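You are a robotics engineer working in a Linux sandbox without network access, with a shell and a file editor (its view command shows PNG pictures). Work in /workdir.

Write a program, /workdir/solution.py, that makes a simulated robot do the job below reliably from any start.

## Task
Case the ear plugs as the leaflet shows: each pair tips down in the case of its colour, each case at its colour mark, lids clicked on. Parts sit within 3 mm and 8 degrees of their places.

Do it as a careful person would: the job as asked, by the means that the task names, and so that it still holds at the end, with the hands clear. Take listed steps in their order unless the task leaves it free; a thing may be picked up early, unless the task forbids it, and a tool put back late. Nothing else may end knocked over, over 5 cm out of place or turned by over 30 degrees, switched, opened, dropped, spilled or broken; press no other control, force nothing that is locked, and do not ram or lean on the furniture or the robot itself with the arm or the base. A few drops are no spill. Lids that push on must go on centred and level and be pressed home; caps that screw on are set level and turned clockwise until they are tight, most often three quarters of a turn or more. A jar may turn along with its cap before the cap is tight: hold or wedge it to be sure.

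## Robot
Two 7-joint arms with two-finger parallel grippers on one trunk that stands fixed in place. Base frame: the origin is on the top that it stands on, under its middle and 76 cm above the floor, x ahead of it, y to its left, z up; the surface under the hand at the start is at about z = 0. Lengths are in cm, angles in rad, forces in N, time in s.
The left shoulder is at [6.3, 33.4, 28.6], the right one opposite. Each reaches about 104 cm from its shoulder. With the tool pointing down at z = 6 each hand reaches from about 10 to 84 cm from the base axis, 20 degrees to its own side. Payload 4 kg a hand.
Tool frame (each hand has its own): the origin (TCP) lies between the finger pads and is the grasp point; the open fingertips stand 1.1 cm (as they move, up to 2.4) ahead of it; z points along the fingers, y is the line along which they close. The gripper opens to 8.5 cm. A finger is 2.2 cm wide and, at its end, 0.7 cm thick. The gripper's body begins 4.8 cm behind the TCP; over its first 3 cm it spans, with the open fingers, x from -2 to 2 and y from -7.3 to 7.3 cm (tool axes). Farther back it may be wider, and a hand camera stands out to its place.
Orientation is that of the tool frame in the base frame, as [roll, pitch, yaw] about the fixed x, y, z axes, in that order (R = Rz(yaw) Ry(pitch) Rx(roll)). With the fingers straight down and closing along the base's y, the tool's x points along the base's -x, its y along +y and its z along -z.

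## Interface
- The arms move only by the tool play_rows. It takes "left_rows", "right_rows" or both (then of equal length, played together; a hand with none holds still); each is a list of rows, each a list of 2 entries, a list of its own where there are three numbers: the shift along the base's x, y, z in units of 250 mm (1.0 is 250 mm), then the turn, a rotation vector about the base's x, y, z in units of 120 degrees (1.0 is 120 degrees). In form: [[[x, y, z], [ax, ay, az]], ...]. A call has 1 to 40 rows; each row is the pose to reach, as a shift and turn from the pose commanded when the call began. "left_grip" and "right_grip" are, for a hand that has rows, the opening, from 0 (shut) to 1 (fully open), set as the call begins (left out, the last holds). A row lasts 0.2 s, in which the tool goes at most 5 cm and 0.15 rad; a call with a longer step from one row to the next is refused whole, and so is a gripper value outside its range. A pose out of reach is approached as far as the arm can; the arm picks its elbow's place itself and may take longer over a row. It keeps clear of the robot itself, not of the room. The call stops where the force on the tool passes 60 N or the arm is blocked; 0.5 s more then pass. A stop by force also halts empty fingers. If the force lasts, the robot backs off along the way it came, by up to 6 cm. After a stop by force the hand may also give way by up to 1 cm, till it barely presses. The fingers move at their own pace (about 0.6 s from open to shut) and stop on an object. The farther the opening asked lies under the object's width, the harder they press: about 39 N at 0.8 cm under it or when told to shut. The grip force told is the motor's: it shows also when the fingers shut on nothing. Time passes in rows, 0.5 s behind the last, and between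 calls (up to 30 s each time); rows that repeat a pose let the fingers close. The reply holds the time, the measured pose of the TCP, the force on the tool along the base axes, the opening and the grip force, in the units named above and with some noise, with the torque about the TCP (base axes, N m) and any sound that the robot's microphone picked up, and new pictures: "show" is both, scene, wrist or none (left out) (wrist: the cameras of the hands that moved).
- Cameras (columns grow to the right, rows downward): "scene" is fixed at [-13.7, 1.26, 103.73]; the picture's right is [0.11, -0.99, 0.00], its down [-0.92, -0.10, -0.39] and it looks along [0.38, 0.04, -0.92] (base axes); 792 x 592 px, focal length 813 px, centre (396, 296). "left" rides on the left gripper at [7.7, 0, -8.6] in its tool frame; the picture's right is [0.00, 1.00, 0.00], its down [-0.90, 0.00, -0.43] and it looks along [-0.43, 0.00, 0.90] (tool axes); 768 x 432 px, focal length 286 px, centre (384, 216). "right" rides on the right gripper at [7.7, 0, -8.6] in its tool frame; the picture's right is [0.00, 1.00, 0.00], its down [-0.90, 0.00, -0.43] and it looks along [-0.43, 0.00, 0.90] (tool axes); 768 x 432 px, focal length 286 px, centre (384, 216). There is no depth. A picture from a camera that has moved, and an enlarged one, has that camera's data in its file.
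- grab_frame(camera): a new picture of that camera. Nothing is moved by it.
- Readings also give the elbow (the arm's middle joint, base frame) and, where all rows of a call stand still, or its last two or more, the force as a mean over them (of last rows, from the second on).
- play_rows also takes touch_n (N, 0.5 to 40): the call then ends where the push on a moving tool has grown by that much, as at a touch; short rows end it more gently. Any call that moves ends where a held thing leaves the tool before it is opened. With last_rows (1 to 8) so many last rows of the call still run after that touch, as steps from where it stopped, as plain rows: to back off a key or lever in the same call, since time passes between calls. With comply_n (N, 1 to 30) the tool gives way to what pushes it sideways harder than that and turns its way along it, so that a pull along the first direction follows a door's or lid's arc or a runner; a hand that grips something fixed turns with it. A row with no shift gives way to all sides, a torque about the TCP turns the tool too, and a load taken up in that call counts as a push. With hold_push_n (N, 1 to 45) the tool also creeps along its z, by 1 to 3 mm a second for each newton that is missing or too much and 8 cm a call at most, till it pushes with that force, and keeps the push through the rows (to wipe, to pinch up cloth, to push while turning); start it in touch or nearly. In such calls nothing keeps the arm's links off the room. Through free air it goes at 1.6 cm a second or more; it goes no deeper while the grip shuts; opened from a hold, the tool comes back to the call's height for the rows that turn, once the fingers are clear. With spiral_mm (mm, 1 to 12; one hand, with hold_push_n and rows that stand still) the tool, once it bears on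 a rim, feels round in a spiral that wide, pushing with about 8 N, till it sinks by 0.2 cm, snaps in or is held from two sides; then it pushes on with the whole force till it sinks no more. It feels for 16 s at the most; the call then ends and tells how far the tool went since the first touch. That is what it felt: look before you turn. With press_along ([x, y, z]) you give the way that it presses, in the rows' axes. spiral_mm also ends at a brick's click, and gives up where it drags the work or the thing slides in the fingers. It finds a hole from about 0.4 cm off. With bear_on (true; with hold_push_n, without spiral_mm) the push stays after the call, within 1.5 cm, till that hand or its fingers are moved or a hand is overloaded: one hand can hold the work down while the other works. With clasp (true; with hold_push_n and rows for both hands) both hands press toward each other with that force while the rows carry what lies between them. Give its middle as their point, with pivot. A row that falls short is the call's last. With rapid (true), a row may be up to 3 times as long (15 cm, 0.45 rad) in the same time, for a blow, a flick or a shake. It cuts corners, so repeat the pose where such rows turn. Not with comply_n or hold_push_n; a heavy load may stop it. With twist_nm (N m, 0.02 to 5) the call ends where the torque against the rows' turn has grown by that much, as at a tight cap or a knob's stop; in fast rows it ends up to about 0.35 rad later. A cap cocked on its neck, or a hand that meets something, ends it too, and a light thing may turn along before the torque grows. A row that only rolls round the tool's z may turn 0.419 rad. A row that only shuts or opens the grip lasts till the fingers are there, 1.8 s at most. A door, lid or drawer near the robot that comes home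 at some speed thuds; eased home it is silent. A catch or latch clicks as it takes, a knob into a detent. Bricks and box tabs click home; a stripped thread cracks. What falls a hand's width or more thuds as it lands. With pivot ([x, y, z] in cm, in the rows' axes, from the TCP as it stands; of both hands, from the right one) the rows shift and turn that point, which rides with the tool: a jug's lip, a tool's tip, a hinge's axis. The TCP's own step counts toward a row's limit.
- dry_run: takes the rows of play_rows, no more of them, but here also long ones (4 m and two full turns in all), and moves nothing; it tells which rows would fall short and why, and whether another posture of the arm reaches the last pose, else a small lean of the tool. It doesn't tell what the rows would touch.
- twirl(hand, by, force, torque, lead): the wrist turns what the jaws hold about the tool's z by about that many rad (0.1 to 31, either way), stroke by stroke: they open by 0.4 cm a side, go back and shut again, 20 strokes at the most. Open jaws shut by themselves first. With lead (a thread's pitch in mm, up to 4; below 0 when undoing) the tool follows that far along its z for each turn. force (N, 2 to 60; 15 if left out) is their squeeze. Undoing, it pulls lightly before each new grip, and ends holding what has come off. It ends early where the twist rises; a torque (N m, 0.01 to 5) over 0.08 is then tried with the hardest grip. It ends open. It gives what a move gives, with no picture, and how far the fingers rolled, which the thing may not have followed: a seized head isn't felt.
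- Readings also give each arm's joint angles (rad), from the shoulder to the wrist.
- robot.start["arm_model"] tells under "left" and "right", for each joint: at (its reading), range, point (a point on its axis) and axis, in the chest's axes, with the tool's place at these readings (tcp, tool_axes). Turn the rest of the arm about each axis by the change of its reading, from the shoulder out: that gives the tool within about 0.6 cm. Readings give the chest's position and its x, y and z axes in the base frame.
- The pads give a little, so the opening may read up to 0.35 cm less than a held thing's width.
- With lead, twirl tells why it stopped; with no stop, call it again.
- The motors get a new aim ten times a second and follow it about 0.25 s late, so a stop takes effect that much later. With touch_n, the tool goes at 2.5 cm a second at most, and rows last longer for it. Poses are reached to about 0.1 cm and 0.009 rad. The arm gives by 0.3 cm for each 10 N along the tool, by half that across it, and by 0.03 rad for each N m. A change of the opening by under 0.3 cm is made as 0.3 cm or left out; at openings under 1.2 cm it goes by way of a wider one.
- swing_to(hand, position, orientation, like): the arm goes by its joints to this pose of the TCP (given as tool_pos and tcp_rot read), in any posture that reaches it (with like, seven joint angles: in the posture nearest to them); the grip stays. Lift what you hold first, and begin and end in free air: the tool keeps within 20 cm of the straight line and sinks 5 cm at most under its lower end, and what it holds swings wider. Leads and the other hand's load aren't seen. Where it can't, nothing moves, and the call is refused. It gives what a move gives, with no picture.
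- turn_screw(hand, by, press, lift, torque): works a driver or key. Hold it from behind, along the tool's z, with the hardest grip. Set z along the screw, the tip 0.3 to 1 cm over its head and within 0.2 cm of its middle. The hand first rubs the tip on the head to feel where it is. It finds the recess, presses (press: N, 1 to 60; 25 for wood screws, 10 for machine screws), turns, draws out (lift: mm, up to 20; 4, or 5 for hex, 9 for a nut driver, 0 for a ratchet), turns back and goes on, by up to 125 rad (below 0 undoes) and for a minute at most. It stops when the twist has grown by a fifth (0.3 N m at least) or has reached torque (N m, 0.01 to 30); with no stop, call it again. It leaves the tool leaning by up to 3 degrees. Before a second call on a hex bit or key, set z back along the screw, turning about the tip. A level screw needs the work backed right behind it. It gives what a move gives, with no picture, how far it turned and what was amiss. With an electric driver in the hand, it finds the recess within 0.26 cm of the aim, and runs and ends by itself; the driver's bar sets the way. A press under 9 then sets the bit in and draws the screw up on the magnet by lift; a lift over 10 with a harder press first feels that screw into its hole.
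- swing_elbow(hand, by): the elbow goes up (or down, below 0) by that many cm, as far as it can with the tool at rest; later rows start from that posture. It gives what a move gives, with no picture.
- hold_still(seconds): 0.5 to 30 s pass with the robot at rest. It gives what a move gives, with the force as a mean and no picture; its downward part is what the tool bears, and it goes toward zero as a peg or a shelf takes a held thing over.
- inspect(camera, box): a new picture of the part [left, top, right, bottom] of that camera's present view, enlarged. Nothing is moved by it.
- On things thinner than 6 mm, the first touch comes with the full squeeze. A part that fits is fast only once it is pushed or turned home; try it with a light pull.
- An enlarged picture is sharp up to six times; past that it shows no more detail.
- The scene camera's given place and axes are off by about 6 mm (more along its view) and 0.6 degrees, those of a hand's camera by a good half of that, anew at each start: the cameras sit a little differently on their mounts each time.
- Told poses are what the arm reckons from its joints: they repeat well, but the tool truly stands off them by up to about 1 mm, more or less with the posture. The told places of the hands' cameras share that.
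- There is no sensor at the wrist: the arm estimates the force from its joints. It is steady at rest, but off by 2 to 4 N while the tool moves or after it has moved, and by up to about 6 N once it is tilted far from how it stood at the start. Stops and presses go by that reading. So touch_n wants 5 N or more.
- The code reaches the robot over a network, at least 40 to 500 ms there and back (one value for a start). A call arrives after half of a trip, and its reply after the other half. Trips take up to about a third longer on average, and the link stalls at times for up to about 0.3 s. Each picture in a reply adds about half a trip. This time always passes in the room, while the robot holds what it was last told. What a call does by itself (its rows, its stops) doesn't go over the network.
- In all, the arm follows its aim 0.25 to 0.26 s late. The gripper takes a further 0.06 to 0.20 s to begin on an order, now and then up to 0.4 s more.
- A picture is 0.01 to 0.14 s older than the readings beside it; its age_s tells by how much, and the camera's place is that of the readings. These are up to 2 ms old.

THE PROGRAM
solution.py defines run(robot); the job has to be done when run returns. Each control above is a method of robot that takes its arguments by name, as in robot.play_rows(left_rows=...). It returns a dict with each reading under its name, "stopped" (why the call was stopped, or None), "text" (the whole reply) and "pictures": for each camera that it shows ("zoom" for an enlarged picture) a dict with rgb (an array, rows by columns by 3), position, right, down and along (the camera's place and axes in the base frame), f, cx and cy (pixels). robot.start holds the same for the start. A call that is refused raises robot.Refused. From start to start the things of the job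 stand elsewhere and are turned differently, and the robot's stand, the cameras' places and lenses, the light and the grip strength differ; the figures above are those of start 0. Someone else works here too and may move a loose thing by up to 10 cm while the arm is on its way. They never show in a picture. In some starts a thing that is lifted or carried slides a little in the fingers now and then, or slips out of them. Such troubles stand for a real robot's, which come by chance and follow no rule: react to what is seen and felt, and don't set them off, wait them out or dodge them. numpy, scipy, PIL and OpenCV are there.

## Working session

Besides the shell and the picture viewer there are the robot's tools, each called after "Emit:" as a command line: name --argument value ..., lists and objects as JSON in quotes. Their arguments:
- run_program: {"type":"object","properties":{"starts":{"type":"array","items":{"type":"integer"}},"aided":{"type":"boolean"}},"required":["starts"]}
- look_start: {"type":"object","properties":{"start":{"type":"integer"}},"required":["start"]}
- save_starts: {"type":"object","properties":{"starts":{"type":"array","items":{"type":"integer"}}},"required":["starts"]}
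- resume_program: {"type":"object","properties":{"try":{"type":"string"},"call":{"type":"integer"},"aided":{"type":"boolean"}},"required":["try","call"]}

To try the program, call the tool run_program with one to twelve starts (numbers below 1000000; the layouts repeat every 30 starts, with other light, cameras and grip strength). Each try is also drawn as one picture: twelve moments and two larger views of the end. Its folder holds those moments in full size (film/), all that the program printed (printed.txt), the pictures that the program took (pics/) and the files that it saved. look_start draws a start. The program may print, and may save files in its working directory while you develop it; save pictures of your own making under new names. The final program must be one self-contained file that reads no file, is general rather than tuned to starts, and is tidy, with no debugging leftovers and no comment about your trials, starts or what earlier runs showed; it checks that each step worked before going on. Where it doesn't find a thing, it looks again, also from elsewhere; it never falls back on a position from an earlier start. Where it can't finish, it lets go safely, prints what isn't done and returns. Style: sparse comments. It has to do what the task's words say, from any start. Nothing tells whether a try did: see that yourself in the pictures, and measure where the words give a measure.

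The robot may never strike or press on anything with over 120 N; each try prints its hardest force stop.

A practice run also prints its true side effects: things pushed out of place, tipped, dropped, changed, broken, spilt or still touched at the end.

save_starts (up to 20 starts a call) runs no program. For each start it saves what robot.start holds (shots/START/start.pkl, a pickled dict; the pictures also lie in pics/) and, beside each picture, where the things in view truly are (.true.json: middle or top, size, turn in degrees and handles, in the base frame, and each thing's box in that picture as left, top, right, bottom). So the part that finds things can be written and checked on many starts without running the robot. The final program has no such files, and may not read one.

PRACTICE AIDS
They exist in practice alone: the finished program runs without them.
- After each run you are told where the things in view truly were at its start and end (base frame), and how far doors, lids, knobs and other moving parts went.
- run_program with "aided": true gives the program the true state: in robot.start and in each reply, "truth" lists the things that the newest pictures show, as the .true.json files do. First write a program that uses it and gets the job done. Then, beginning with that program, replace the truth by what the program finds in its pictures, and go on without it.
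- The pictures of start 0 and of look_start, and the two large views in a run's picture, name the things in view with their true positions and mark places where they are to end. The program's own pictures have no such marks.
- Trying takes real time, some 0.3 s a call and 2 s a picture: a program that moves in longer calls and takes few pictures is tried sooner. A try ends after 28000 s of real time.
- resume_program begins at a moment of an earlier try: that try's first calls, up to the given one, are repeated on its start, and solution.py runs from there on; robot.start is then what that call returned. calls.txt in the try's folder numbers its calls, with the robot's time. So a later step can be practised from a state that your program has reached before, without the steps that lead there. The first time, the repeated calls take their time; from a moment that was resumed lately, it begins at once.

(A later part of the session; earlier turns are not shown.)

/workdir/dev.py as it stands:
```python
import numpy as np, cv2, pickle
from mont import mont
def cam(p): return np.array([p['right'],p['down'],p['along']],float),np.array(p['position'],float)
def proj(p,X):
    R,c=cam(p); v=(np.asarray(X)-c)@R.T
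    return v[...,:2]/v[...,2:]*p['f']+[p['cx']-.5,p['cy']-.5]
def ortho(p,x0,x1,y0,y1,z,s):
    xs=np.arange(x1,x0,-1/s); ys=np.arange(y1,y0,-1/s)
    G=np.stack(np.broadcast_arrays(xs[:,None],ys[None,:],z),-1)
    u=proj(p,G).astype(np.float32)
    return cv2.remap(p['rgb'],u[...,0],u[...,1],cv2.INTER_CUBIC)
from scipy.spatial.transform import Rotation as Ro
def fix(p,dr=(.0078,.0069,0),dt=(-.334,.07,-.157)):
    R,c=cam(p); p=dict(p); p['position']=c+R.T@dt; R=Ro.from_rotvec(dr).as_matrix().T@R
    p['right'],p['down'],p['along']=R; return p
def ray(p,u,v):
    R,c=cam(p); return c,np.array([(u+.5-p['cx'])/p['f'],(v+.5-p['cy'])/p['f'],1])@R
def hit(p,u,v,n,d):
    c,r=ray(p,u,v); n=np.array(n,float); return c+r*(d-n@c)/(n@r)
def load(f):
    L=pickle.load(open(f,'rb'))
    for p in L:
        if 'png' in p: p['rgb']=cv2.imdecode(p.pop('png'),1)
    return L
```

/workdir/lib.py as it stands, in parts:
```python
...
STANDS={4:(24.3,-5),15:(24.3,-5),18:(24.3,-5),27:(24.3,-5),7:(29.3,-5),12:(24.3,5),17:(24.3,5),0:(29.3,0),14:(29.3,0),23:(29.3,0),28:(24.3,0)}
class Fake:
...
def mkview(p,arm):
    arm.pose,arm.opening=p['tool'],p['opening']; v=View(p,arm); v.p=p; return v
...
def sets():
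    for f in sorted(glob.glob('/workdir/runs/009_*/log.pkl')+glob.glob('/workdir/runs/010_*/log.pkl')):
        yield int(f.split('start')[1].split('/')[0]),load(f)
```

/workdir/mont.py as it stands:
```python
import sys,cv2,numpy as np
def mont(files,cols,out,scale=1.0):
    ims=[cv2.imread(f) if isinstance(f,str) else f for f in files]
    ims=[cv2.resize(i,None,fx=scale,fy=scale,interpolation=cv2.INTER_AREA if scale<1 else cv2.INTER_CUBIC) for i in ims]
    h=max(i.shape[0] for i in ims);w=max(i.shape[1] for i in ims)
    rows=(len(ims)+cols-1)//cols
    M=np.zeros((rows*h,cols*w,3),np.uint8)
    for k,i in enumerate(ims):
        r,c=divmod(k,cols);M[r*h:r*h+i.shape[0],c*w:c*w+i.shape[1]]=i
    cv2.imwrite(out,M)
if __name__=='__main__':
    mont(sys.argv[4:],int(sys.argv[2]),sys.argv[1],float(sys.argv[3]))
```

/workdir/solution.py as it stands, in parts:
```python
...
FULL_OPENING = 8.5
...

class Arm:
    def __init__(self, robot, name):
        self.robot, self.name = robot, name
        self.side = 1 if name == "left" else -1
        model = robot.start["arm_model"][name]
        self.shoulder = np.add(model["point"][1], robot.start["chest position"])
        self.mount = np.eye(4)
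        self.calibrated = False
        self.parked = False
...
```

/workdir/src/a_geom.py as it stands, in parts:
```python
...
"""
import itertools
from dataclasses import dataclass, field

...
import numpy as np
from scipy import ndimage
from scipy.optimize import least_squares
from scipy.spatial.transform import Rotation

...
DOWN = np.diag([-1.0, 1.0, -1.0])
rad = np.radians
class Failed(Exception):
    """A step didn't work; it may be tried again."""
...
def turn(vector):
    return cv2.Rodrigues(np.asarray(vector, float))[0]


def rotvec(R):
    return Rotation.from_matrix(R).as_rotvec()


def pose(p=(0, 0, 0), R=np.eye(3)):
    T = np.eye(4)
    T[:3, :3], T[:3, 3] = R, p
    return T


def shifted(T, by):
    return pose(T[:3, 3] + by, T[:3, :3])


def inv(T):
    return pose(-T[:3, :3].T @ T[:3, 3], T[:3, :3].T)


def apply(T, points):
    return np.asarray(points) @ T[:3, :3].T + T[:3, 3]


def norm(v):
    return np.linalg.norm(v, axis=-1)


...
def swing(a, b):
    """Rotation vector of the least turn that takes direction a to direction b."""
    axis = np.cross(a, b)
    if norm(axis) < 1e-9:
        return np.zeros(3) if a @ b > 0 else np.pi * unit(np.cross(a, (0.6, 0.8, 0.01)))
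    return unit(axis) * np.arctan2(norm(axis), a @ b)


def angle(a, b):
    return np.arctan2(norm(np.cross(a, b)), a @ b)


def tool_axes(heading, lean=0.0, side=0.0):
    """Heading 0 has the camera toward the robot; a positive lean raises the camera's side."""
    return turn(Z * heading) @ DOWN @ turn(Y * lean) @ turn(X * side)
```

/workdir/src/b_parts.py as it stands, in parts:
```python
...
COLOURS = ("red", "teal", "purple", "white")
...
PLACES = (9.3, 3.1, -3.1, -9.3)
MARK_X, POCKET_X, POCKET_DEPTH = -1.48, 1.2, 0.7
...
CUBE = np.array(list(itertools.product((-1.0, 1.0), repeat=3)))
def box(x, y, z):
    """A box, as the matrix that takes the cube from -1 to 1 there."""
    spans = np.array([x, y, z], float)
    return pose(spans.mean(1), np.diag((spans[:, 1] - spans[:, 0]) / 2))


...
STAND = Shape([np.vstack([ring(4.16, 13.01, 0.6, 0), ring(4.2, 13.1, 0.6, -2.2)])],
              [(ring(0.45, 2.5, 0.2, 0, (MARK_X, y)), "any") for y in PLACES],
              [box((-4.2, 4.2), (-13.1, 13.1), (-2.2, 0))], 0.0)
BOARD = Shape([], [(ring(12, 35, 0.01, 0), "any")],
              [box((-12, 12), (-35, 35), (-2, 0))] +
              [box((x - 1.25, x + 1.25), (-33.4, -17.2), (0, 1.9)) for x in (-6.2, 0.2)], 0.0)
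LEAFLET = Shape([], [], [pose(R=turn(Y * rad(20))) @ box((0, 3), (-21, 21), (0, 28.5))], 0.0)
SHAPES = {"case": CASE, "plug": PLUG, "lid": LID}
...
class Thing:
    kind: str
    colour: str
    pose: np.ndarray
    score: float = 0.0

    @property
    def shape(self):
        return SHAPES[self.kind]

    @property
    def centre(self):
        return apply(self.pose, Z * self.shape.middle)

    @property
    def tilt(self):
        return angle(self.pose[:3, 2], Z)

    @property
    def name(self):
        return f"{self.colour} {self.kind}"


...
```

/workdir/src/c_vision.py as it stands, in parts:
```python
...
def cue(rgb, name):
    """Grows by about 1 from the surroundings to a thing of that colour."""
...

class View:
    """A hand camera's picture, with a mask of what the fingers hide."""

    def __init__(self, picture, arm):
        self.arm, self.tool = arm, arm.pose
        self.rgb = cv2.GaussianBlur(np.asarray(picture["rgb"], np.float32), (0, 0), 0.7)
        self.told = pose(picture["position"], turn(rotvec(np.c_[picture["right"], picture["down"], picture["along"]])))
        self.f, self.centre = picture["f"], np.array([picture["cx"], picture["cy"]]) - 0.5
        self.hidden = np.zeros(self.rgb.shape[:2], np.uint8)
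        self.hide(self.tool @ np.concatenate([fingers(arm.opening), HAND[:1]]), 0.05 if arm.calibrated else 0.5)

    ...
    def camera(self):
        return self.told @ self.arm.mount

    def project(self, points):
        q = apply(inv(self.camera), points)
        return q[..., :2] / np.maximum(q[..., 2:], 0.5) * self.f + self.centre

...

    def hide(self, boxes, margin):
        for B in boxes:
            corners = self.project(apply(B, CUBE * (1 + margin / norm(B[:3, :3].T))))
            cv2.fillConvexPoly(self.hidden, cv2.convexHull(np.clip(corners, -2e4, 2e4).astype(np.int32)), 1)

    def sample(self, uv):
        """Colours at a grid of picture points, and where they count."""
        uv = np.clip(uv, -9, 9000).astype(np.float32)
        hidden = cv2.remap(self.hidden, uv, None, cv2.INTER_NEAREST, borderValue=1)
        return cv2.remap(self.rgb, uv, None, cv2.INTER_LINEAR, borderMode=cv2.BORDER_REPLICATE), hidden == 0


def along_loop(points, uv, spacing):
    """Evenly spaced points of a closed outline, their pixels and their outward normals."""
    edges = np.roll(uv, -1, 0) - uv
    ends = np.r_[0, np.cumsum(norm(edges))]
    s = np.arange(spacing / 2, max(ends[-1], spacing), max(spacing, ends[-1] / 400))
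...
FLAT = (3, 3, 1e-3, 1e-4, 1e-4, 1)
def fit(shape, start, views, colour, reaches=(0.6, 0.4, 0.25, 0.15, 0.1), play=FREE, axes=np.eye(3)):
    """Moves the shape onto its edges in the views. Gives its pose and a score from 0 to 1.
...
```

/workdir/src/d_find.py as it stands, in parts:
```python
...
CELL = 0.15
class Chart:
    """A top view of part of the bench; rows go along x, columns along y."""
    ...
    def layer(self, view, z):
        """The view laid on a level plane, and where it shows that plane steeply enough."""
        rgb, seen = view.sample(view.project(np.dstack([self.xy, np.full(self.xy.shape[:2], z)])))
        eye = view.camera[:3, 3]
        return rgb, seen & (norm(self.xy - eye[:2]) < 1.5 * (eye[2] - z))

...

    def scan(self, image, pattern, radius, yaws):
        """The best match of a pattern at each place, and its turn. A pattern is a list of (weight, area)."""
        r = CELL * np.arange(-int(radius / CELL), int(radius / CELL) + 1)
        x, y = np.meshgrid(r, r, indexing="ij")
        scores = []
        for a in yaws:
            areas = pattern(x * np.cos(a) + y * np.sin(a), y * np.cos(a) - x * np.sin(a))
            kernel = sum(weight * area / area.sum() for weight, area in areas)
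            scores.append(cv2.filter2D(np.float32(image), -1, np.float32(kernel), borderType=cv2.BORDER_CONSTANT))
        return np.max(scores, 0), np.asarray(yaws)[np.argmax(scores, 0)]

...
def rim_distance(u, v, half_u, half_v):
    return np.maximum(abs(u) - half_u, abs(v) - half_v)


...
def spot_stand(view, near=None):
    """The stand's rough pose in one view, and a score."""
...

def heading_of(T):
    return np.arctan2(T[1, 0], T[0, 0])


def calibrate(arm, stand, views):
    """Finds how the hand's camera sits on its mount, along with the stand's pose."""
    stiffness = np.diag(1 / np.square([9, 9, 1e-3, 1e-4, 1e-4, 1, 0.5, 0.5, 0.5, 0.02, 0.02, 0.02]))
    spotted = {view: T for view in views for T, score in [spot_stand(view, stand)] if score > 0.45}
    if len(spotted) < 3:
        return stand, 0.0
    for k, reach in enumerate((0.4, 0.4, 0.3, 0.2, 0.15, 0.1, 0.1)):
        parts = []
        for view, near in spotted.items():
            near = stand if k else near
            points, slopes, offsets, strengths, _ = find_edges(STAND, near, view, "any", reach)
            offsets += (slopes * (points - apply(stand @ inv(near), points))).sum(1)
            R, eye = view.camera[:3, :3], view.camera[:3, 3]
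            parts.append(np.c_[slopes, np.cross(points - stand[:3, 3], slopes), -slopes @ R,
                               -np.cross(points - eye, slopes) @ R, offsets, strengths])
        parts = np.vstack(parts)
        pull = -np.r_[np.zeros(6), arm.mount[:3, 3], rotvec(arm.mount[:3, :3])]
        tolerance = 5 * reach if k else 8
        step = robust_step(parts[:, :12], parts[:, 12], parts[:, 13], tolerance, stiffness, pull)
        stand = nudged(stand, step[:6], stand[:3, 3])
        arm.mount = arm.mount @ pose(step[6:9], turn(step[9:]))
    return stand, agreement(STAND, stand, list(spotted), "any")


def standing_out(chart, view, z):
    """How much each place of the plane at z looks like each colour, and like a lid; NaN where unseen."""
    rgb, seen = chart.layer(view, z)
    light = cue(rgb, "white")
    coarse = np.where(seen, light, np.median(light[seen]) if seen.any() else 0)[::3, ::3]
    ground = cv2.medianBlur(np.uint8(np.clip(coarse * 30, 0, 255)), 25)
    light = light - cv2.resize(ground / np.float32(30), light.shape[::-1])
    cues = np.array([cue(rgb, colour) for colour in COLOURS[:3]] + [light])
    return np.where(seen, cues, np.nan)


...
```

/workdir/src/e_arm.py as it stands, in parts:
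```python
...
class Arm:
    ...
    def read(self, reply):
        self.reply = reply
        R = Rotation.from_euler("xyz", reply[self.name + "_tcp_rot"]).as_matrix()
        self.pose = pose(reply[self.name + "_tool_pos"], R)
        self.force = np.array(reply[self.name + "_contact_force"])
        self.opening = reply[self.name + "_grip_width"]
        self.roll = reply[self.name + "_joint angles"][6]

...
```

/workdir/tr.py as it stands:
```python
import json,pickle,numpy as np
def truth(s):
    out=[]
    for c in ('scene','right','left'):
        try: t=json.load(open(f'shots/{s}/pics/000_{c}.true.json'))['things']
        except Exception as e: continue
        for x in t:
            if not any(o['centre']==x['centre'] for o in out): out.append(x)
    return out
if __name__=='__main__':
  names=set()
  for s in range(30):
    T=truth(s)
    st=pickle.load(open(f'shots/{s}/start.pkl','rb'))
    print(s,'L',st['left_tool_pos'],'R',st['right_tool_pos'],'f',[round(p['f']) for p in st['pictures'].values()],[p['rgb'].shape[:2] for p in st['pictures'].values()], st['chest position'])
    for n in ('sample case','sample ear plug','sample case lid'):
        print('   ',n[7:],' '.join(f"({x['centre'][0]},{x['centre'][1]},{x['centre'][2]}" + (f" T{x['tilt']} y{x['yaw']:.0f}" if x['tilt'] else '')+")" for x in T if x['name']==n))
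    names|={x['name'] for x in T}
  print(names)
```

View /workdir/v/m.png

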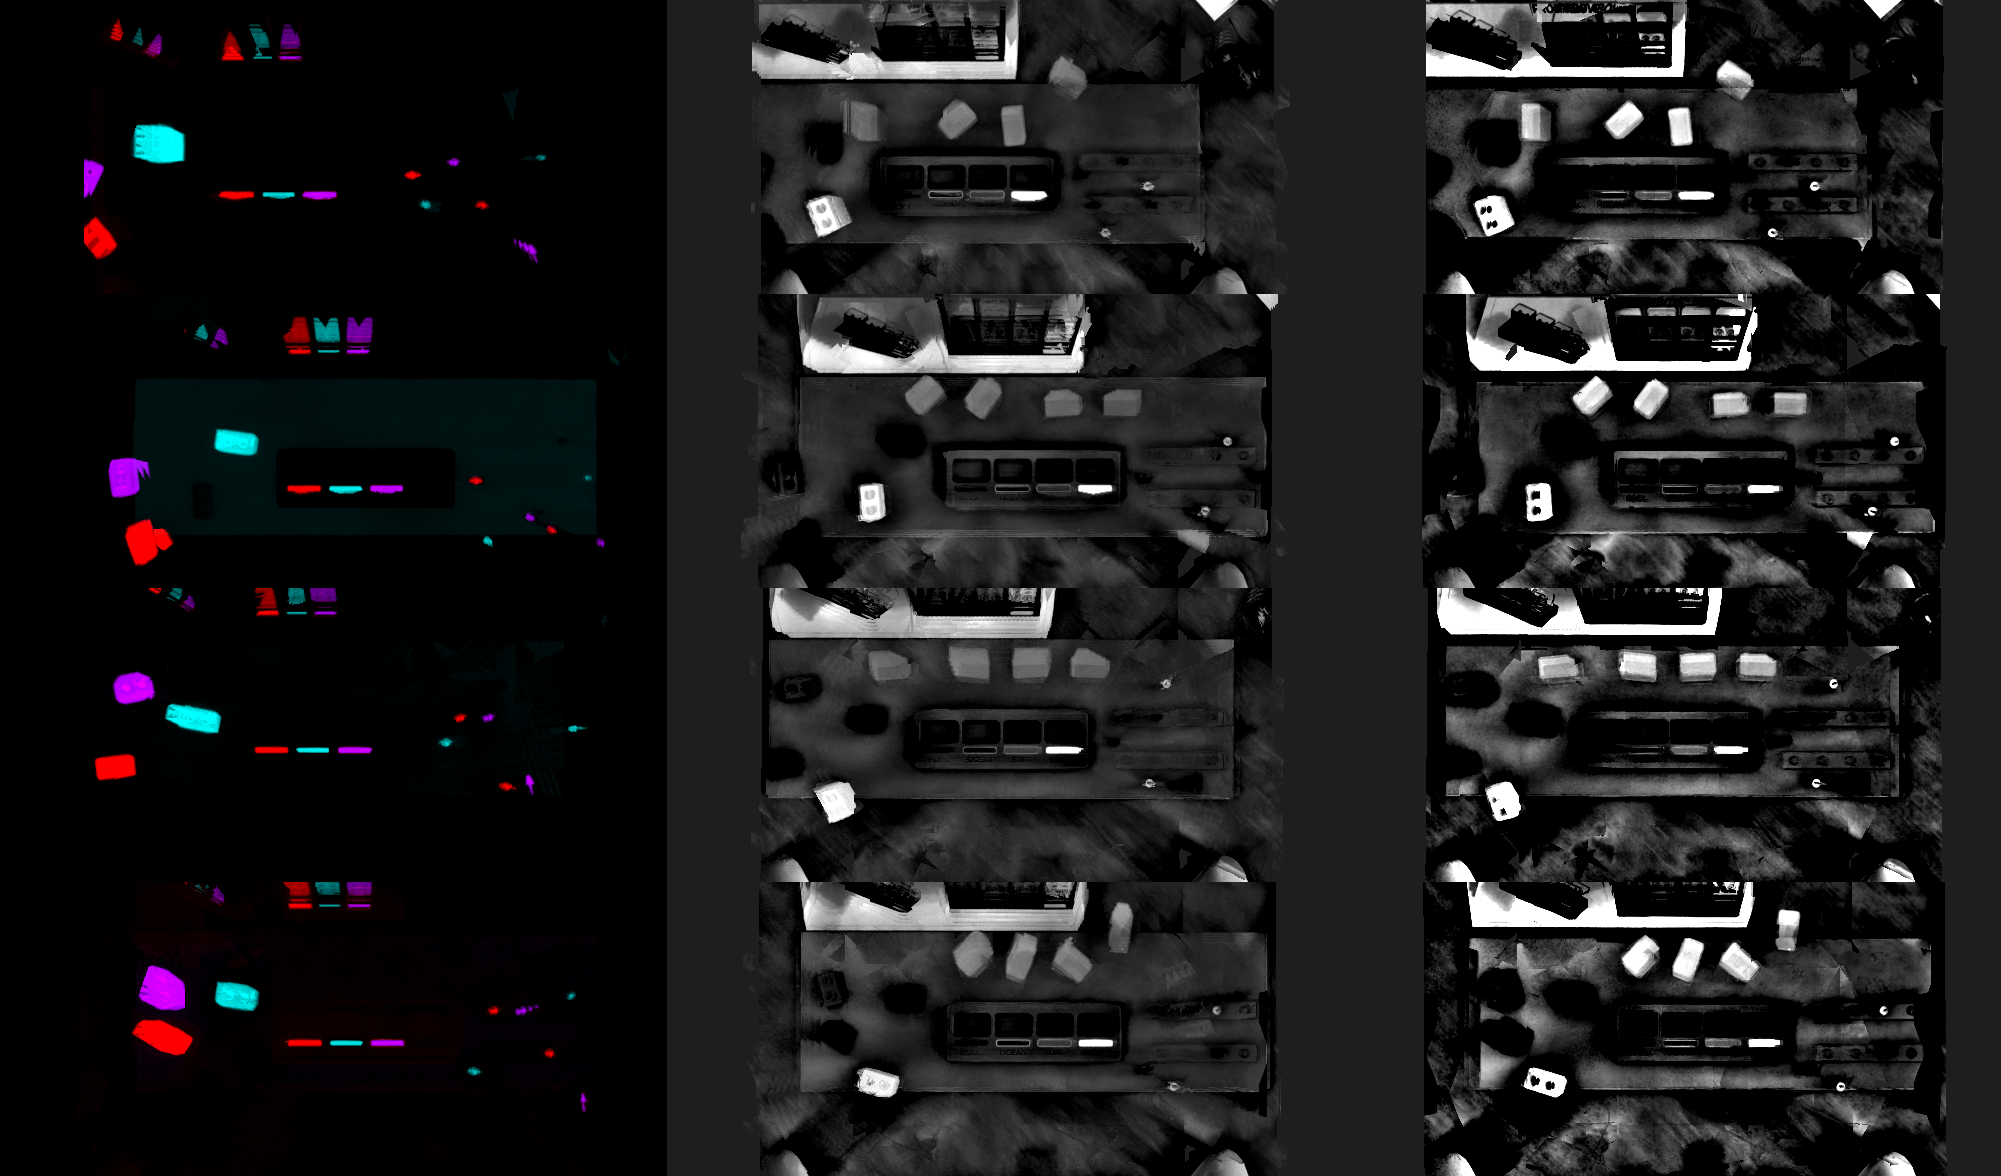

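```bash
cd /workdir && python3 - <<'E'
s=open('src/c_vision.py').read()
a=s.index('    def hide(self'); b=s.index('    def sample(')
s=s[:a]+'''    def hide(self, boxes, margin):
        for B in boxes:
            corners = self.project(apply(B, CUBE * (1 + margin / norm(B[:3, :3].T))))
            cv2.fillConvexPoly(self.hidden, cv2.convexHull(np.clip(corners, -2e4, 2e4).astype(np.int32)), 1)

    def without(self, boxes, margin=0.1):
        view = copy.copy(self)
        view.hidden = self.hidden.copy()
        view.hide(boxes, margin)
        return view

    def shows(self, point):
        eye = self.camera[:3, 3]
        return self.sample(self.project([[point]]))[1].all() and angle(point - eye, -Z) < rad(58)

'''+s[b:]
open('src/c_vision.py','w').write(s)
s=open('src/a_geom.py').read()
s=s.replace("import itertools\nfrom dataclasses import dataclass, field","import copy\nimport itertools\nfrom dataclasses import dataclass").replace("from scipy import ndimage\nfrom scipy.optimize import least_squares\n","")
open('src/a_geom.py','w').write(s)
s=open('src/b_parts.py').read()
s=s.replace('''    @property
    def name(self):''','''    @property
    def boxes(self):
        return self.pose @ np.array(self.shape.boxes)

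    @property
    def name(self):''')
open('src/b_parts.py','w').write(s)
s=open('src/d_find.py').read()
s=s[:s.index('def standing_out')]+'''def standing_out(chart, view, z, colour):
    """How much each place of the plane at z has the colour; NaN where it isn't seen."""
    rgb, seen = chart.layer(view, z)
    level = cue(rgb, colour)
    if colour in ("white", "clear") and seen.any():
        steps = 30 if colour == "white" else 8
        coarse = np.where(seen, level, np.median(level[seen]))[::3, ::3]
        ground = cv2.medianBlur(np.uint8(np.clip(coarse * steps, 0, 255)), 25)
        level = level - cv2.resize(ground / np.float32(steps), level.shape[::-1])
    return np.where(seen, level, np.nan)


def hull(chart, views, z, colour):
    """The colour that nearly all views agree on at height z."""
    layers = np.sort([standing_out(chart, view, z, colour) for view in views], 0)
    count = np.isfinite(layers).sum(0)
    return np.where(count > 1, np.take_along_axis(layers, (np.maximum(count - 1, 0) // 3)[None], 0)[0], 0)


def box_pattern(u, v):
    rim = rim_distance(u, v, 2.7, 1.6)
    return [(1, (rim < 0) & (rim > -0.8)), (-1, (rim > 0.3) & (rim < 1.1))]


def plug_pattern(u, v):
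    r = np.hypot(u, v)
    return [(1, r < 0.4), (-1, (r > 1.0) & (r < 1.4))]


def leaflet_pattern(u, v):
    strip = (u > 0) & (u < 1)
    return [(1, strip & (abs(v) < 21)), (-0.7, (u < 0) & (u > -1) & (abs(v) < 21)),
            (-0.3, strip & (abs(v) > 21) & (abs(v) < 23))]


def find_leaflet(stand, views):
    """The middle of the leaflet's foot, or None."""
    chart = Chart(stand[0, 3] + np.array([9, 26]), (-50, 55))
    light = np.clip(hull(chart, views, 0.3, "white"), 0, 0.6)
    T, score = chart.best(*chart.scan(light, leaflet_pattern, 24, rad(np.arange(-9, 10, 1.5))), 0)
    return T if score > 0.2 else None


def resting_poses(kind, centre, yaw, tumbled):
    """The ways a thing with its middle about there may stand or lie."""
    if kind == "plug":
        turns = [np.eye(3)] + [turn(Z * a) @ turn(Y * rad(80)) for a in rad(np.arange(0, 360, 40))]
    else:
        sides = [np.zeros(3)] + ([X * np.pi, X * np.pi / 2, -X * np.pi / 2] if tumbled else [])
        turns = [turn(Z * (yaw + a)) @ turn(side) for side in sides for a in (0, 0.5, -0.5, np.pi / 2)]
        if tumbled:
            turns += [turn(Z * a) @ turn(Y * np.pi / 2) for a in rad(np.arange(0, 360, 45))]
    return [pose(centre - R[:, 2] * SHAPES[kind].middle, R) for R in turns]


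def recognise(kind, colour, centre, yaw, views, tumbled=False):
    """The thing that fits the views best near a place."""
    best = Thing(kind, colour, pose(centre))
    reaches = (0.6, 0.4, 0.25, 0.15, 0.1) if kind == "plug" else (0.9, 0.6, 0.4, 0.25, 0.15, 0.1)
    for start in resting_poses(kind, centre, yaw, tumbled):
        found = Thing(kind, colour, *fit(SHAPES[kind], start, views, colour, reaches))
        if found.score > best.score and norm(found.centre - centre) < 2.2:
            best = found
        if best.score > 0.85:
            break
    return best


def search(kind, colour, count, chart, views, allowed, heights, tumbled=False):
    """Up to count things of one kind and colour, the best first."""
    pattern, radius, yaws = (plug_pattern, 1.5, [0]) if kind == "plug" else (box_pattern, 5, rad(np.arange(0, 180, 12)))
    scans = []
    for z in heights:
        level = hull(chart, views, z, colour)
        level = np.clip(np.minimum(level, 4.2 - level) if kind == "lid" else level, 0, 1)
        scans.append(chart.scan(level * allowed, pattern, radius, yaws))
    scores, turns = np.moveaxis(np.array(scans), 1, 0)
    scores *= allowed
    found = []
    for _ in range(count + 3):
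        k, i, j = np.unravel_index(np.argmax(scores), scores.shape)
        if scores[k, i, j] < 0.25 or sum(thing.score > 0.7 for thing in found) >= count:
            break
        centre = np.r_[chart.xy[i, j], heights[k]]
        thing = recognise(kind, colour, centre, turns[k, i, j], [v for v in views if v.shows(centre)], tumbled)
        scores[:, norm(chart.xy - centre[:2]) < 0.65 * radius] = 0
        if thing.score > 0.35 and all(norm(thing.centre - other.centre) > 0.6 * radius for other in found):
            found.append(thing)
            scores[:, chart.covered(thing.boxes, 0.3)] = 0
    return sorted(found, key=lambda thing: -thing.score)[:count]
'''
s=s.replace('''    def scan(self,''','''    def covered(self, boxes, margin):
        area = np.zeros(self.xy.shape[:2], np.uint8)
        for B in boxes:
            corners = apply(B, CUBE * (1 + margin / norm(B[:3, :3].T)))[:, :2]
            cv2.fillConvexPoly(area, cv2.convexHull(np.int32((corners - self.xy[0, 0])[:, ::-1] / CELL + 0.5)), 1)
        return area > 0

    def scan(self,''')
open('src/d_find.py','w').write(s)
E
cat >> lib.py <<'E'
NAMES={'case':'sample case','plug':'sample ear plug','lid':'sample case lid'}
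def cmp(th,TR):
    ts=[t for t in TR if t['name']==NAMES[th.kind]]
    if not ts: return None,None,None,None
    t=min(ts,key=lambda t:norm(th.centre-t['centre']))
    dy=(np.degrees(heading_of(th.pose))-t['yaw']+90)%180-90 if th.kind!='plug' else 0
    return t,th.centre-t['centre'],np.degrees(th.tilt)-t['tilt'],dy
E
cat > t3.py <<'E'
from lib import *
mounts=pickle.load(open('mounts.pkl','rb')); ims=[]
for s,L in sets():
    if sys.argv[1:] and s not in map(int,sys.argv[1:]): continue
    A={h:Fake(h) for h in('right','left')}
    for h in A: A[h].mount=mounts[s,h]; A[h].calibrated=True
    V=[mkview(p,A[p['hand']]) for p in L if p['name'].startswith('sv')]
    TR=[t for v in V for t in v.p['truth']]
    stand=pose((*STANDS[s],3.1)); t=time.time()
    board,sc=fit(BOARD,stand@pose((3.2,0,-2.2)),V,'any',(1,.6,.3),FLAT)
    lf=find_leaflet(stand,V)
    print(s,'board',(board-stand)[:2,3].round(2),round(sc,2),'leaflet',None if lf is None else ((lf-stand)[:2,3].round(2),round(heading_of(lf),3)))
    ch=Chart((8,52),(-50,50))
    ok=~ch.covered([lf@LEAFLET.boxes[0]]+[box((1.3,11.3),(y-5,y+5),(0,1)) for y in(-33.4,33.4)],.3)
    marks=[stand@box((MARK_X-.45,MARK_X+.45),(y-2.5,y+2.5),(-.01,.01)) for y in PLACES]
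    out=[]
    for c,m in zip(COLOURS,marks):
        cs=search('case',c,1,ch,V,ok,[1.7]); out+=cs
        W=[v.without([m]+[b for k in cs for b in k.boxes],.25) for v in V]
        out+=search('plug',c,2,ch,W,ok,[.6,1.4,2.2])
    out+=search('lid','clear',4,ch,V,ok&~ch.covered([b for k in out if k.kind=='case' for b in k.boxes]+[stand@STAND.boxes[0]],0),[2.2])
    print('  n',len(out),'t',round(time.time()-t,1),' '.join(f'{th.colour[0]}{th.kind[0]}{th.score:.2f}' for th in out))
    for th in out:
        t,d,dt,dy=cmp(th,TR)
        if norm(d)>.3 or abs(dt)>6 or abs(dy)>5: print('     ',th.name,round(th.score,2),th.centre.round(1),d.round(2),t['tilt'],round(dt),round(dy))
E
python3 t3.py
```

```text
14 board [ 3.11 -0.08] 0.59 leaflet (array([17.1 , 13.45]), np.float64(0.0))
  n 15 t 9.5 rc0.80 rp0.77 rp0.77 tc0.77 tp0.72 tp0.70 pc0.81 pp0.88 pp0.57 wc0.66 wp0.66 cl0.89 cl0.83 cl0.79 cl0.44
      clear lid 0.44 [40.8 13.2  1.9] [ 0.54  0.02 -0.15] 0 24 -1
17 board [3.22 0.07] 0.56 leaflet (array([17.1 , 11.75]), np.float64(0.0))
  n 16 t 8.1 rc0.75 rp0.90 rp0.62 tc0.78 tp0.83 tp0.59 pc0.78 pp0.76 pp0.62 wc0.76 wp0.39 wp0.38 cl0.90 cl0.88 cl0.82 cl0.76
      teal plug 0.83 [ 28.4 -31.2   1.6] [-0.02  0.11  0.06] 0 6 0
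      white plug 0.39 [ 51.1 -31.7   0.5] [22.68 -0.35 -1.  ] 0 55 0
      white plug 0.38 [41.7 24.8  1.1] [16.04 36.66 -1.27] 0 51 0
12 board [3.14 0.09] 0.54 leaflet (array([17.1, 13.1]), np.float64(0.0))
  n 14 t 8.9 rp0.80 rp0.71 tc0.78 tp0.80 tp0.61 pp0.81 pp0.73 wc0.87 wp0.40 wp0.39 cl0.72 cl0.70 cl0.68 cl0.62
      red plug 0.71 [ 17.5 -22.6   2.1] [-0.01 -0.12 -0.3 ] 0 0 0
      white plug 0.4 [41.6 25.1  1.3] [17.55 39.82 -1.1 ] 0 38 0
      white plug 0.39 [ 51.  -31.6   0.8] [17.51 -9.02 -1.59] 0 24 0
15 board [3.14 0.03] 0.6 leaflet (array([17.1 , 13.65]), np.float64(0.0))
  n 14 t 7.0 rc0.87 rp0.76 rp0.71 tc0.83 tp0.71 pc0.86 pp0.91 pp0.85 wc0.86 wp0.87 cl0.96 cl0.96 cl0.86 cl0.85
18 board [ 3.22 -0.01] 0.59 leaflet (array([17.1 , 13.65]), np.float64(0.0))
  n 15 t 7.7 rc0.74 rp0.83 rp0.66 tc0.78 tp0.84 tp0.67 pc0.72 pp0.81 pp0.68 wc0.74 wp0.83 cl0.89 cl0.82 cl0.76 cl0.76
23 board [ 3.06 -0.04] 0.59 leaflet (array([17.1 , 13.15]), np.float64(0.0))
  n 14 t 7.8 rc0.86 rp0.86 rp0.71 tc0.75 tp0.84 tp0.80 pc0.85 pp0.70 pp0.69 wc0.73 cl0.87 cl0.87 cl0.82 cl0.78
27 board [ 3.17 -0.06] 0.61 leaflet (array([17.1 , 13.65]), np.float64(0.0))
  n 15 t 7.8 rc0.79 rp0.73 rp0.62 tc0.74 tp0.85 tp0.70 pc0.78 pp0.84 pp0.65 wc0.79 wp0.79 cl0.92 cl0.92 cl0.77 cl0.74
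28 board [3.2  0.04] 0.69 leaflet (array([17.25, 13.45]), np.float64(0.0))
  n 13 t 6.3 rc0.93 rp0.92 rp0.79 tp0.86 tp0.85 pc0.88 pp0.90 pp0.73 wc0.82 cl0.88 cl0.86 cl0.83 cl0.82
4 board [ 3.22 -0.04] 0.53 leaflet (array([17.1, 13.5]), np.float64(0.0))
  n 16 t 10.0 rc0.71 rp0.76 rp0.67 tc0.66 tp0.80 tp0.49 pc0.74 pp0.74 pp0.47 wc0.69 wp0.78 wp0.67 cl0.86 cl0.81 cl0.77 cl0.66
      purple plug 0.74 [ 17.7 -41.5   0.5] [ 0.04  0.01 -0.06] 79 -11 0
      purple plug 0.47 [ 24.5 -29.6   1.8] [-0.08  0.05 -0.6 ] 0 12 0
7 board [ 3.23 -0.02] 0.61 leaflet (array([17.25, 13.35]), np.float64(0.0))
  n 16 t 8.0 rc0.85 rp0.83 rp0.66 tc0.86 tp0.76 tp0.72 pc0.83 pp0.71 pp0.63 wc0.80 wp0.44 wp0.37 cl0.96 cl0.92 cl0.90 cl0.90
      white plug 0.44 [46.7 28.9  1. ] [14.01 52.91 -1.6 ] 0 15 0
      white plug 0.37 [45.8 19.9  1.8] [13.1  43.92 -0.75] 0 81 0
```

```bash
cd /workdir && grep -h '!!' runs/01*/out.txt runs/009*/out.txt | cut -c1-420 | head -4; python3 tr.py | grep -E '^[0-9]+ L' | cut -c1-75 | awk '{print $3,$4,$5,$7,$8,$9}' | sort | uniq -c | head -40; grep -h -i "short\|reach" runs/00[5-8]*/out.txt runs/00[2-8]*/printed.txt | cut -c1-330 | awk 'NR%12==1' | head -8
```

```text
!! right [26.6 27.3  4.3] [26.62 27.3   4.61] [1.243, 1.028, 0.005, 1.033, -0.003, 1.082, 0.229] []
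!! left [ 28.5 -40.9   8.5] [ 28.19 -35.56  12.98] [1.253, 1.351, -0.264, 0.035, 0.262, 1.752, 0.305] []
!! left [ 23.3 -37.    9.4] [ 22.96 -31.59  13.88] [1.22, 1.037, -0.295, 0.737, 0.258, 1.389, 0.148] []
!! left [ 32.4 -29.5   9.4] [ 32.04 -24.16  13.87] [1.014, 0.922, -0.311, 0.99, 0.258, 1.258, 0.284] []
      1 [37.55, 26.56, 35.65] [37.6, -0.26, 35.23]
      1 [40.61, 51.94, 35.5] [37.61, 0.97, 26.53]
      1 [41.5, 47.07, 32.91] [37.6, -0.03, 34.65]
      1 [42.12, 50.1, 27.32] [37.56, 2.43, 32.67]
      1 [42.42, 34.0, 26.47] [37.61, -2.3, 31.66]
      1 [42.84, 45.73, 29.42] [37.63, -1.88, 31.93]
      1 [42.85, 45.77, 25.71] [37.33, 4.64, 29.93]
      1 [43.23, 32.96, 31.02] [37.54, 1.36, 33.98]
      1 [43.39, 45.24, 32.88] [37.08, 6.22, 32.3]
      1 [43.42, 39.49, 30.47] [37.6, -1.34, 27.76]
      1 [43.98, 60.98, 28.17] [37.43, 3.6, 31.54]
      1 [44.21, 31.64, 31.58] [37.41, -3.78, 28.87]
      1 [44.7, 45.93, 34.3] [45.83, -3.59, 26.04]
      1 [44.93, 45.84, 33.2] [37.63, 0.19, 32.3]
      1 [44.96, 43.79, 32.61] [37.52, -2.37, 27.71]
      1 [45.22, 40.73, 35.67] [37.58, 1.03, 29.71]
      1 [45.44, 47.05, 33.56] [37.45, -3.27, 26.84]
      1 [45.49, 29.88, 32.01] [37.45, -3.11, 27.05]
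      1 [45.89, 42.76, 27.49] [37.62, 0.71, 31.64]
      1 [46.09, 52.21, 26.49] [37.64, 0.31, 31.64]
      1 [46.27, 62.95, 26.4] [37.52, 2.15, 28.44]
      1 [46.69, 41.84, 28.8] [37.6, 0.8, 31.89]
      1 [47.22, 53.93, 26.22] [37.27, 4.87, 25.97]
      1 [48.41, 51.98, 32.27] [37.62, 0.97, 28.23]
      1 [49.36, 54.03, 25.42] [37.6, 1.13, 30.2]
      1 [50.69, 48.68, 33.15] [37.31, 4.73, 29.43]
      1 [50.73, 46.33, 27.53] [37.59, -2.05, 30.12]
      1 [51.24, 39.0, 27.63] [37.23, -5.6, 32.6]
      1 [52.67, 40.16, 29.46] [37.42, -3.79, 28.46]
      1 [53.61, 45.06, 27.74] [37.6, -0.3, 26.58]
every row is in reach
```

```bash
cd /workdir && python3 - <<'E'
from lib import *
import pickle
o=[]
for s in range(30):
    st=pickle.load(open(f'shots/{s}/start.pkl','rb'))
    for h in('left','right'):
        p=st['pictures'][h]; T=pose(st[h+'_tool_pos'],Rotation.from_euler('xyz',st[h+'_tcp_rot']).as_matrix())
        C=inv(T)@pose(p['position'],np.c_[p['right'],p['down'],p['along']])
        o.append([*C[:3,3],*C[:3,2],p['f']])
o=np.array(o); print(o.min(0).round(3),o.max(0).round(3))
print(st['arm_model']['left']['range'], st['chest position'])
E
```

```text
[ 7.610e+00 -7.600e-02 -8.740e+00 -4.320e-01 -3.000e-03  9.020e-01
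  2.855e+02] [ 7.930e+00  9.000e-02 -8.510e+00 -4.290e-01  2.000e-03  9.040e-01
  2.855e+02]
[[-3.05433, 3.05433], [-2.19911, 2.19911], [-3.05433, 3.05433], [0.03491, 2.53073], [-3.05433, 3.05433], [-2.04204, 2.04204], [-3.05433, 3.05433]] [0.01, -0.01, 28.59]
```

```bash
cd /workdir && cat > src/e_arm.py <<'E'


# ---------------------------------------------------------------- arms

WRIST = 31.3


def camera_pose(picture):
    return pose(picture["position"], turn(rotvec(np.c_[picture["right"], picture["down"], picture["along"]])))


class Arm:
    def __init__(self, robot, name):
        self.robot, self.name = robot, name
        self.side = 1 if name == "left" else -1
        self.shoulder = np.add(robot.start["arm_model"][name]["point"][1], robot.start["chest position"])
        self.mount = np.eye(4)
        self.calibrated = self.parked = False
        self.read(robot.start)
        self.aim = self.pose
        self.lens = robot.start["pictures"][name]
        self.camera = inv(self.pose) @ camera_pose(self.lens)

    def read(self, reply):
        self.reply = reply
        R = Rotation.from_euler("xyz", reply[self.name + "_tcp_rot"]).as_matrix()
        self.pose = pose(reply[self.name + "_tool_pos"], R)
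        self.opening = reply[self.name + "_grip_width"]
        self.roll = reply[self.name + "_joint angles"][6]

    def look(self, at=None, height=7.0):
        """A new view; given a point, it is enlarged to about that many cm round it."""
        if at is None:
            reply = self.robot.grab_frame(camera=self.name)
        else:
            q = apply(inv(self.pose @ self.camera @ self.mount), at)
            size = np.array(self.lens["rgb"].shape[1::-1])
            half = size * np.clip(height * self.lens["f"] / q[2] / size[1], 1 / 5, 1) / 2
            middle = np.clip(q[:2] / q[2] * self.lens["f"] + size / 2, half, size - half)
            reply = self.robot.inspect(camera=self.name, box=[int(v) for v in (*(middle - half), *(middle + half))])
        return View(next(iter(reply["pictures"].values())), self)

    def bearing(self, p):
        return np.arctan2(p[1] - self.shoulder[1], p[0] - self.shoulder[0])

    def split(self, T, roll=0.0):
        """Position, heading and lean of a pose. The heading is wound as the last joint allows."""
        lean = swing(-Z, T[:3, 2])
        heading = heading_of(turn(-lean) @ T[:3, :3] @ DOWN)
        middle = self.bearing(T[:3, 3] - WRIST * T[:3, 2]) - np.pi - roll
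        heading += 2 * np.pi * np.round((middle - heading) / (2 * np.pi))
        return np.r_[T[:3, 3], heading, lean]

    def strain(self, T):
        """0 well inside the arm's reach, 1 and more at its limits."""
        wrist = T[:3, 3] - WRIST * T[:3, 2]
        stretch = norm(wrist - self.shoulder)
        roll = abs(self.split(T)[3] + np.pi - self.bearing(wrist))
        return max(0, (stretch - 67) / 5.5, (31 - stretch) / 5.5, (roll - rad(145)) / rad(22))

    def path(self, poses, step=4.0, turn_step=0.12):
        """Poses, a row apart, from the present aim through the given ones."""
        rows, a = [], self.split(self.aim, self.roll)
        for T in poses:
            d = self.split(T) - a
            if norm(d[:3]) < 12 and abs(abs(d[3]) - 2 * np.pi) < 0.3:
                d[3] -= np.sign(d[3]) * 2 * np.pi
            n = int(np.ceil(max(norm(d[:3]) / step, (abs(d[3]) + norm(d[4:])) / turn_step, 1)))
            for k in range(1, n + 1):
                q = a + d * k / n
                rows.append(pose(q[:3], turn(q[4:]) @ tool_axes(q[3])))
            a = a + d
        return rows

    def rows(self, poses):
        return {self.name + "_rows": [[((T[:3, 3] - self.aim[:3, 3]) / 25).tolist(),
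                                       (rotvec(T[:3, :3] @ self.aim[:3, :3].T) / rad(120)).tolist()] for T in poses]}

    def reaches(self, *poses):
        try:
            return "fall short" not in self.robot.dry_run(**self.rows(self.path(poses, 30, 1.0)[:40]))["text"]
        except self.robot.Refused:
            return False

    def play(self, poses, opening=None, **options):
        """Plays one call; false if it was stopped or fell short."""
        if opening is not None:
            options[self.name + "_grip"] = float(np.clip(opening / FULL_OPENING, 0, 1))
        try:
            self.read(self.robot.play_rows(**self.rows(poses), **options))
        except self.robot.Refused as refusal:
            raise Failed(f"a move was refused: {refusal}")
        arrived = not self.reply["stopped"] and " short" not in self.reply["text"]
        self.aim = poses[-1] if arrived else self.pose
        return arrived

    def attempt(self, *poses, step=4.0, opening=None, **options):
        rows = self.path(poses, step)
        rows += rows[-1:]
        while rows:
            turns = [norm(rotvec(T[:3, :3] @ self.aim[:3, :3].T)) for T in rows[:40]]
            n = next((k for k, a in enumerate(turns) if a > 2.9), len(turns))
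            if not self.play(rows[:n], opening, **options):
                return False
            rows, opening = rows[n:], None
        return True

    def move(self, *poses, **options):
        if not self.attempt(*poses, **options):
            raise Failed(f"the {self.name} arm didn't get there: {self.reply['stopped'] or 'out of reach'}")

    def grip(self, opening):
        self.play([self.aim], opening)

    def arc(self, start, end):
        return [pose(np.r_[self.shoulder[:2], 51] + turn(Z * a) @ X * 31, tool_axes(a - 0.75 * np.pi))
                for a in np.linspace(start, end, 6)]

    def park(self):
        """Swings the hand high up and out to its own side, out of the other arm's way."""
        if not self.parked:
            self.move(shifted(self.aim, Z * max(0, 30 - self.aim[2, 3])),
                      *self.arc(self.bearing(self.aim[:3, 3]), self.side * np.pi / 2))
            self.parked = True

    def unpark(self, toward):
        if self.parked:
            self.parked = False
            self.move(*self.arc(self.side * np.pi / 2, self.bearing(toward)))
E
python3 - <<'E'
s=open('/workdir/src/c_vision.py').read()
s=s.replace('''pose(picture["position"], turn(rotvec(np.c_[picture["right"], picture["down"], picture["along"]])))''','camera_pose(picture)')
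s=s.replace('class View:','''def camera_pose(picture):
    return pose(picture["position"], turn(rotvec(np.c_[picture["right"], picture["down"], picture["along"]])))


class View:''')
open('/workdir/src/c_vision.py','w').write(s)
s=open('/workdir/src/e_arm.py').read()
a=s.index('def camera_pose'); b=s.index('class Arm')
open('/workdir/src/e_arm.py','w').write(s[:a]+s[b:])
s=open('/workdir/src/d_find.py').read()
a=s.index('def heading_of'); b=s.index('def calibrate')
open('/workdir/src/d_find.py','w').write(s[:a]+s[b:])
s=open('/workdir/src/a_geom.py').read()
s=s.replace('def tool_axes','''def heading_of(T):
    return np.arctan2(T[1, 0], T[0, 0])


def tool_axes''')
open('/workdir/src/a_geom.py','w').write(s)
E
cat > src/x_survey.py <<'E'
import pickle
def run(robot):
    log=[]; out=open('out.txt','w')
    def pr(*a): print(*a,file=out,flush=True)
    L,R=Arm(robot,'left'),Arm(robot,'right')
    def pic(arm,name):
        r=robot.grab_frame(camera=arm.name)
        p=dict(list(r['pictures'].values())[0]); p.update(name=name,hand=arm.name,tool=arm.pose.copy(),opening=arm.opening,truth=r.get('truth'))
        log.append(p); return View(p,arm)
    def go(arm,*T):
        if not arm.attempt(*T): pr('!!',T[-1][:3,3],arm.reply['text'][:900].split('truth')[0])
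    def P(x,y,z,h,l=0): return pose((x,y,z),tool_axes(rad(h),rad(l)))
    L.park(); stand=None
    for arm in (R,L):
        h=90*arm.side
        if arm is L: go(R,P(sx,sy,24,-90)); R.park(); L.unpark(stand[:3,3])
        go(arm,P(27,0,30,h),P(27,0,23,h,5)); v=pic(arm,'cal')
        if stand is None: stand,sc=spot_stand(v); pr(stand[:3,3],sc)
        sx,sy=stand[:2,3]
        for z,hh,l in((9,h,0),(12,180,0),(9,-h,0),(23,-h,0)):
            go(arm,P(sx+1,sy,z,hh,l)); pic(arm,'cal')
        go(arm,P(sx,sy,16,h,25))
        for k in range(6):
            go(arm,P(sx+(7 if k%2 else -4),sy-arm.side*(9*k-8),16,h,25)); pic(arm,'sv')
    for p in log: p['png']=cv2.imencode('.png',p.pop('rgb'))[1]
    pickle.dump(log,open('log.pkl','wb'))
E
cat src/[a-w]_*.py src/x_survey.py > solution.py; df -h /workdir | tail -1; du -sh runs
```

```text
/dev/vda        252G  2.0G   80G   3% /
452M	runs
```

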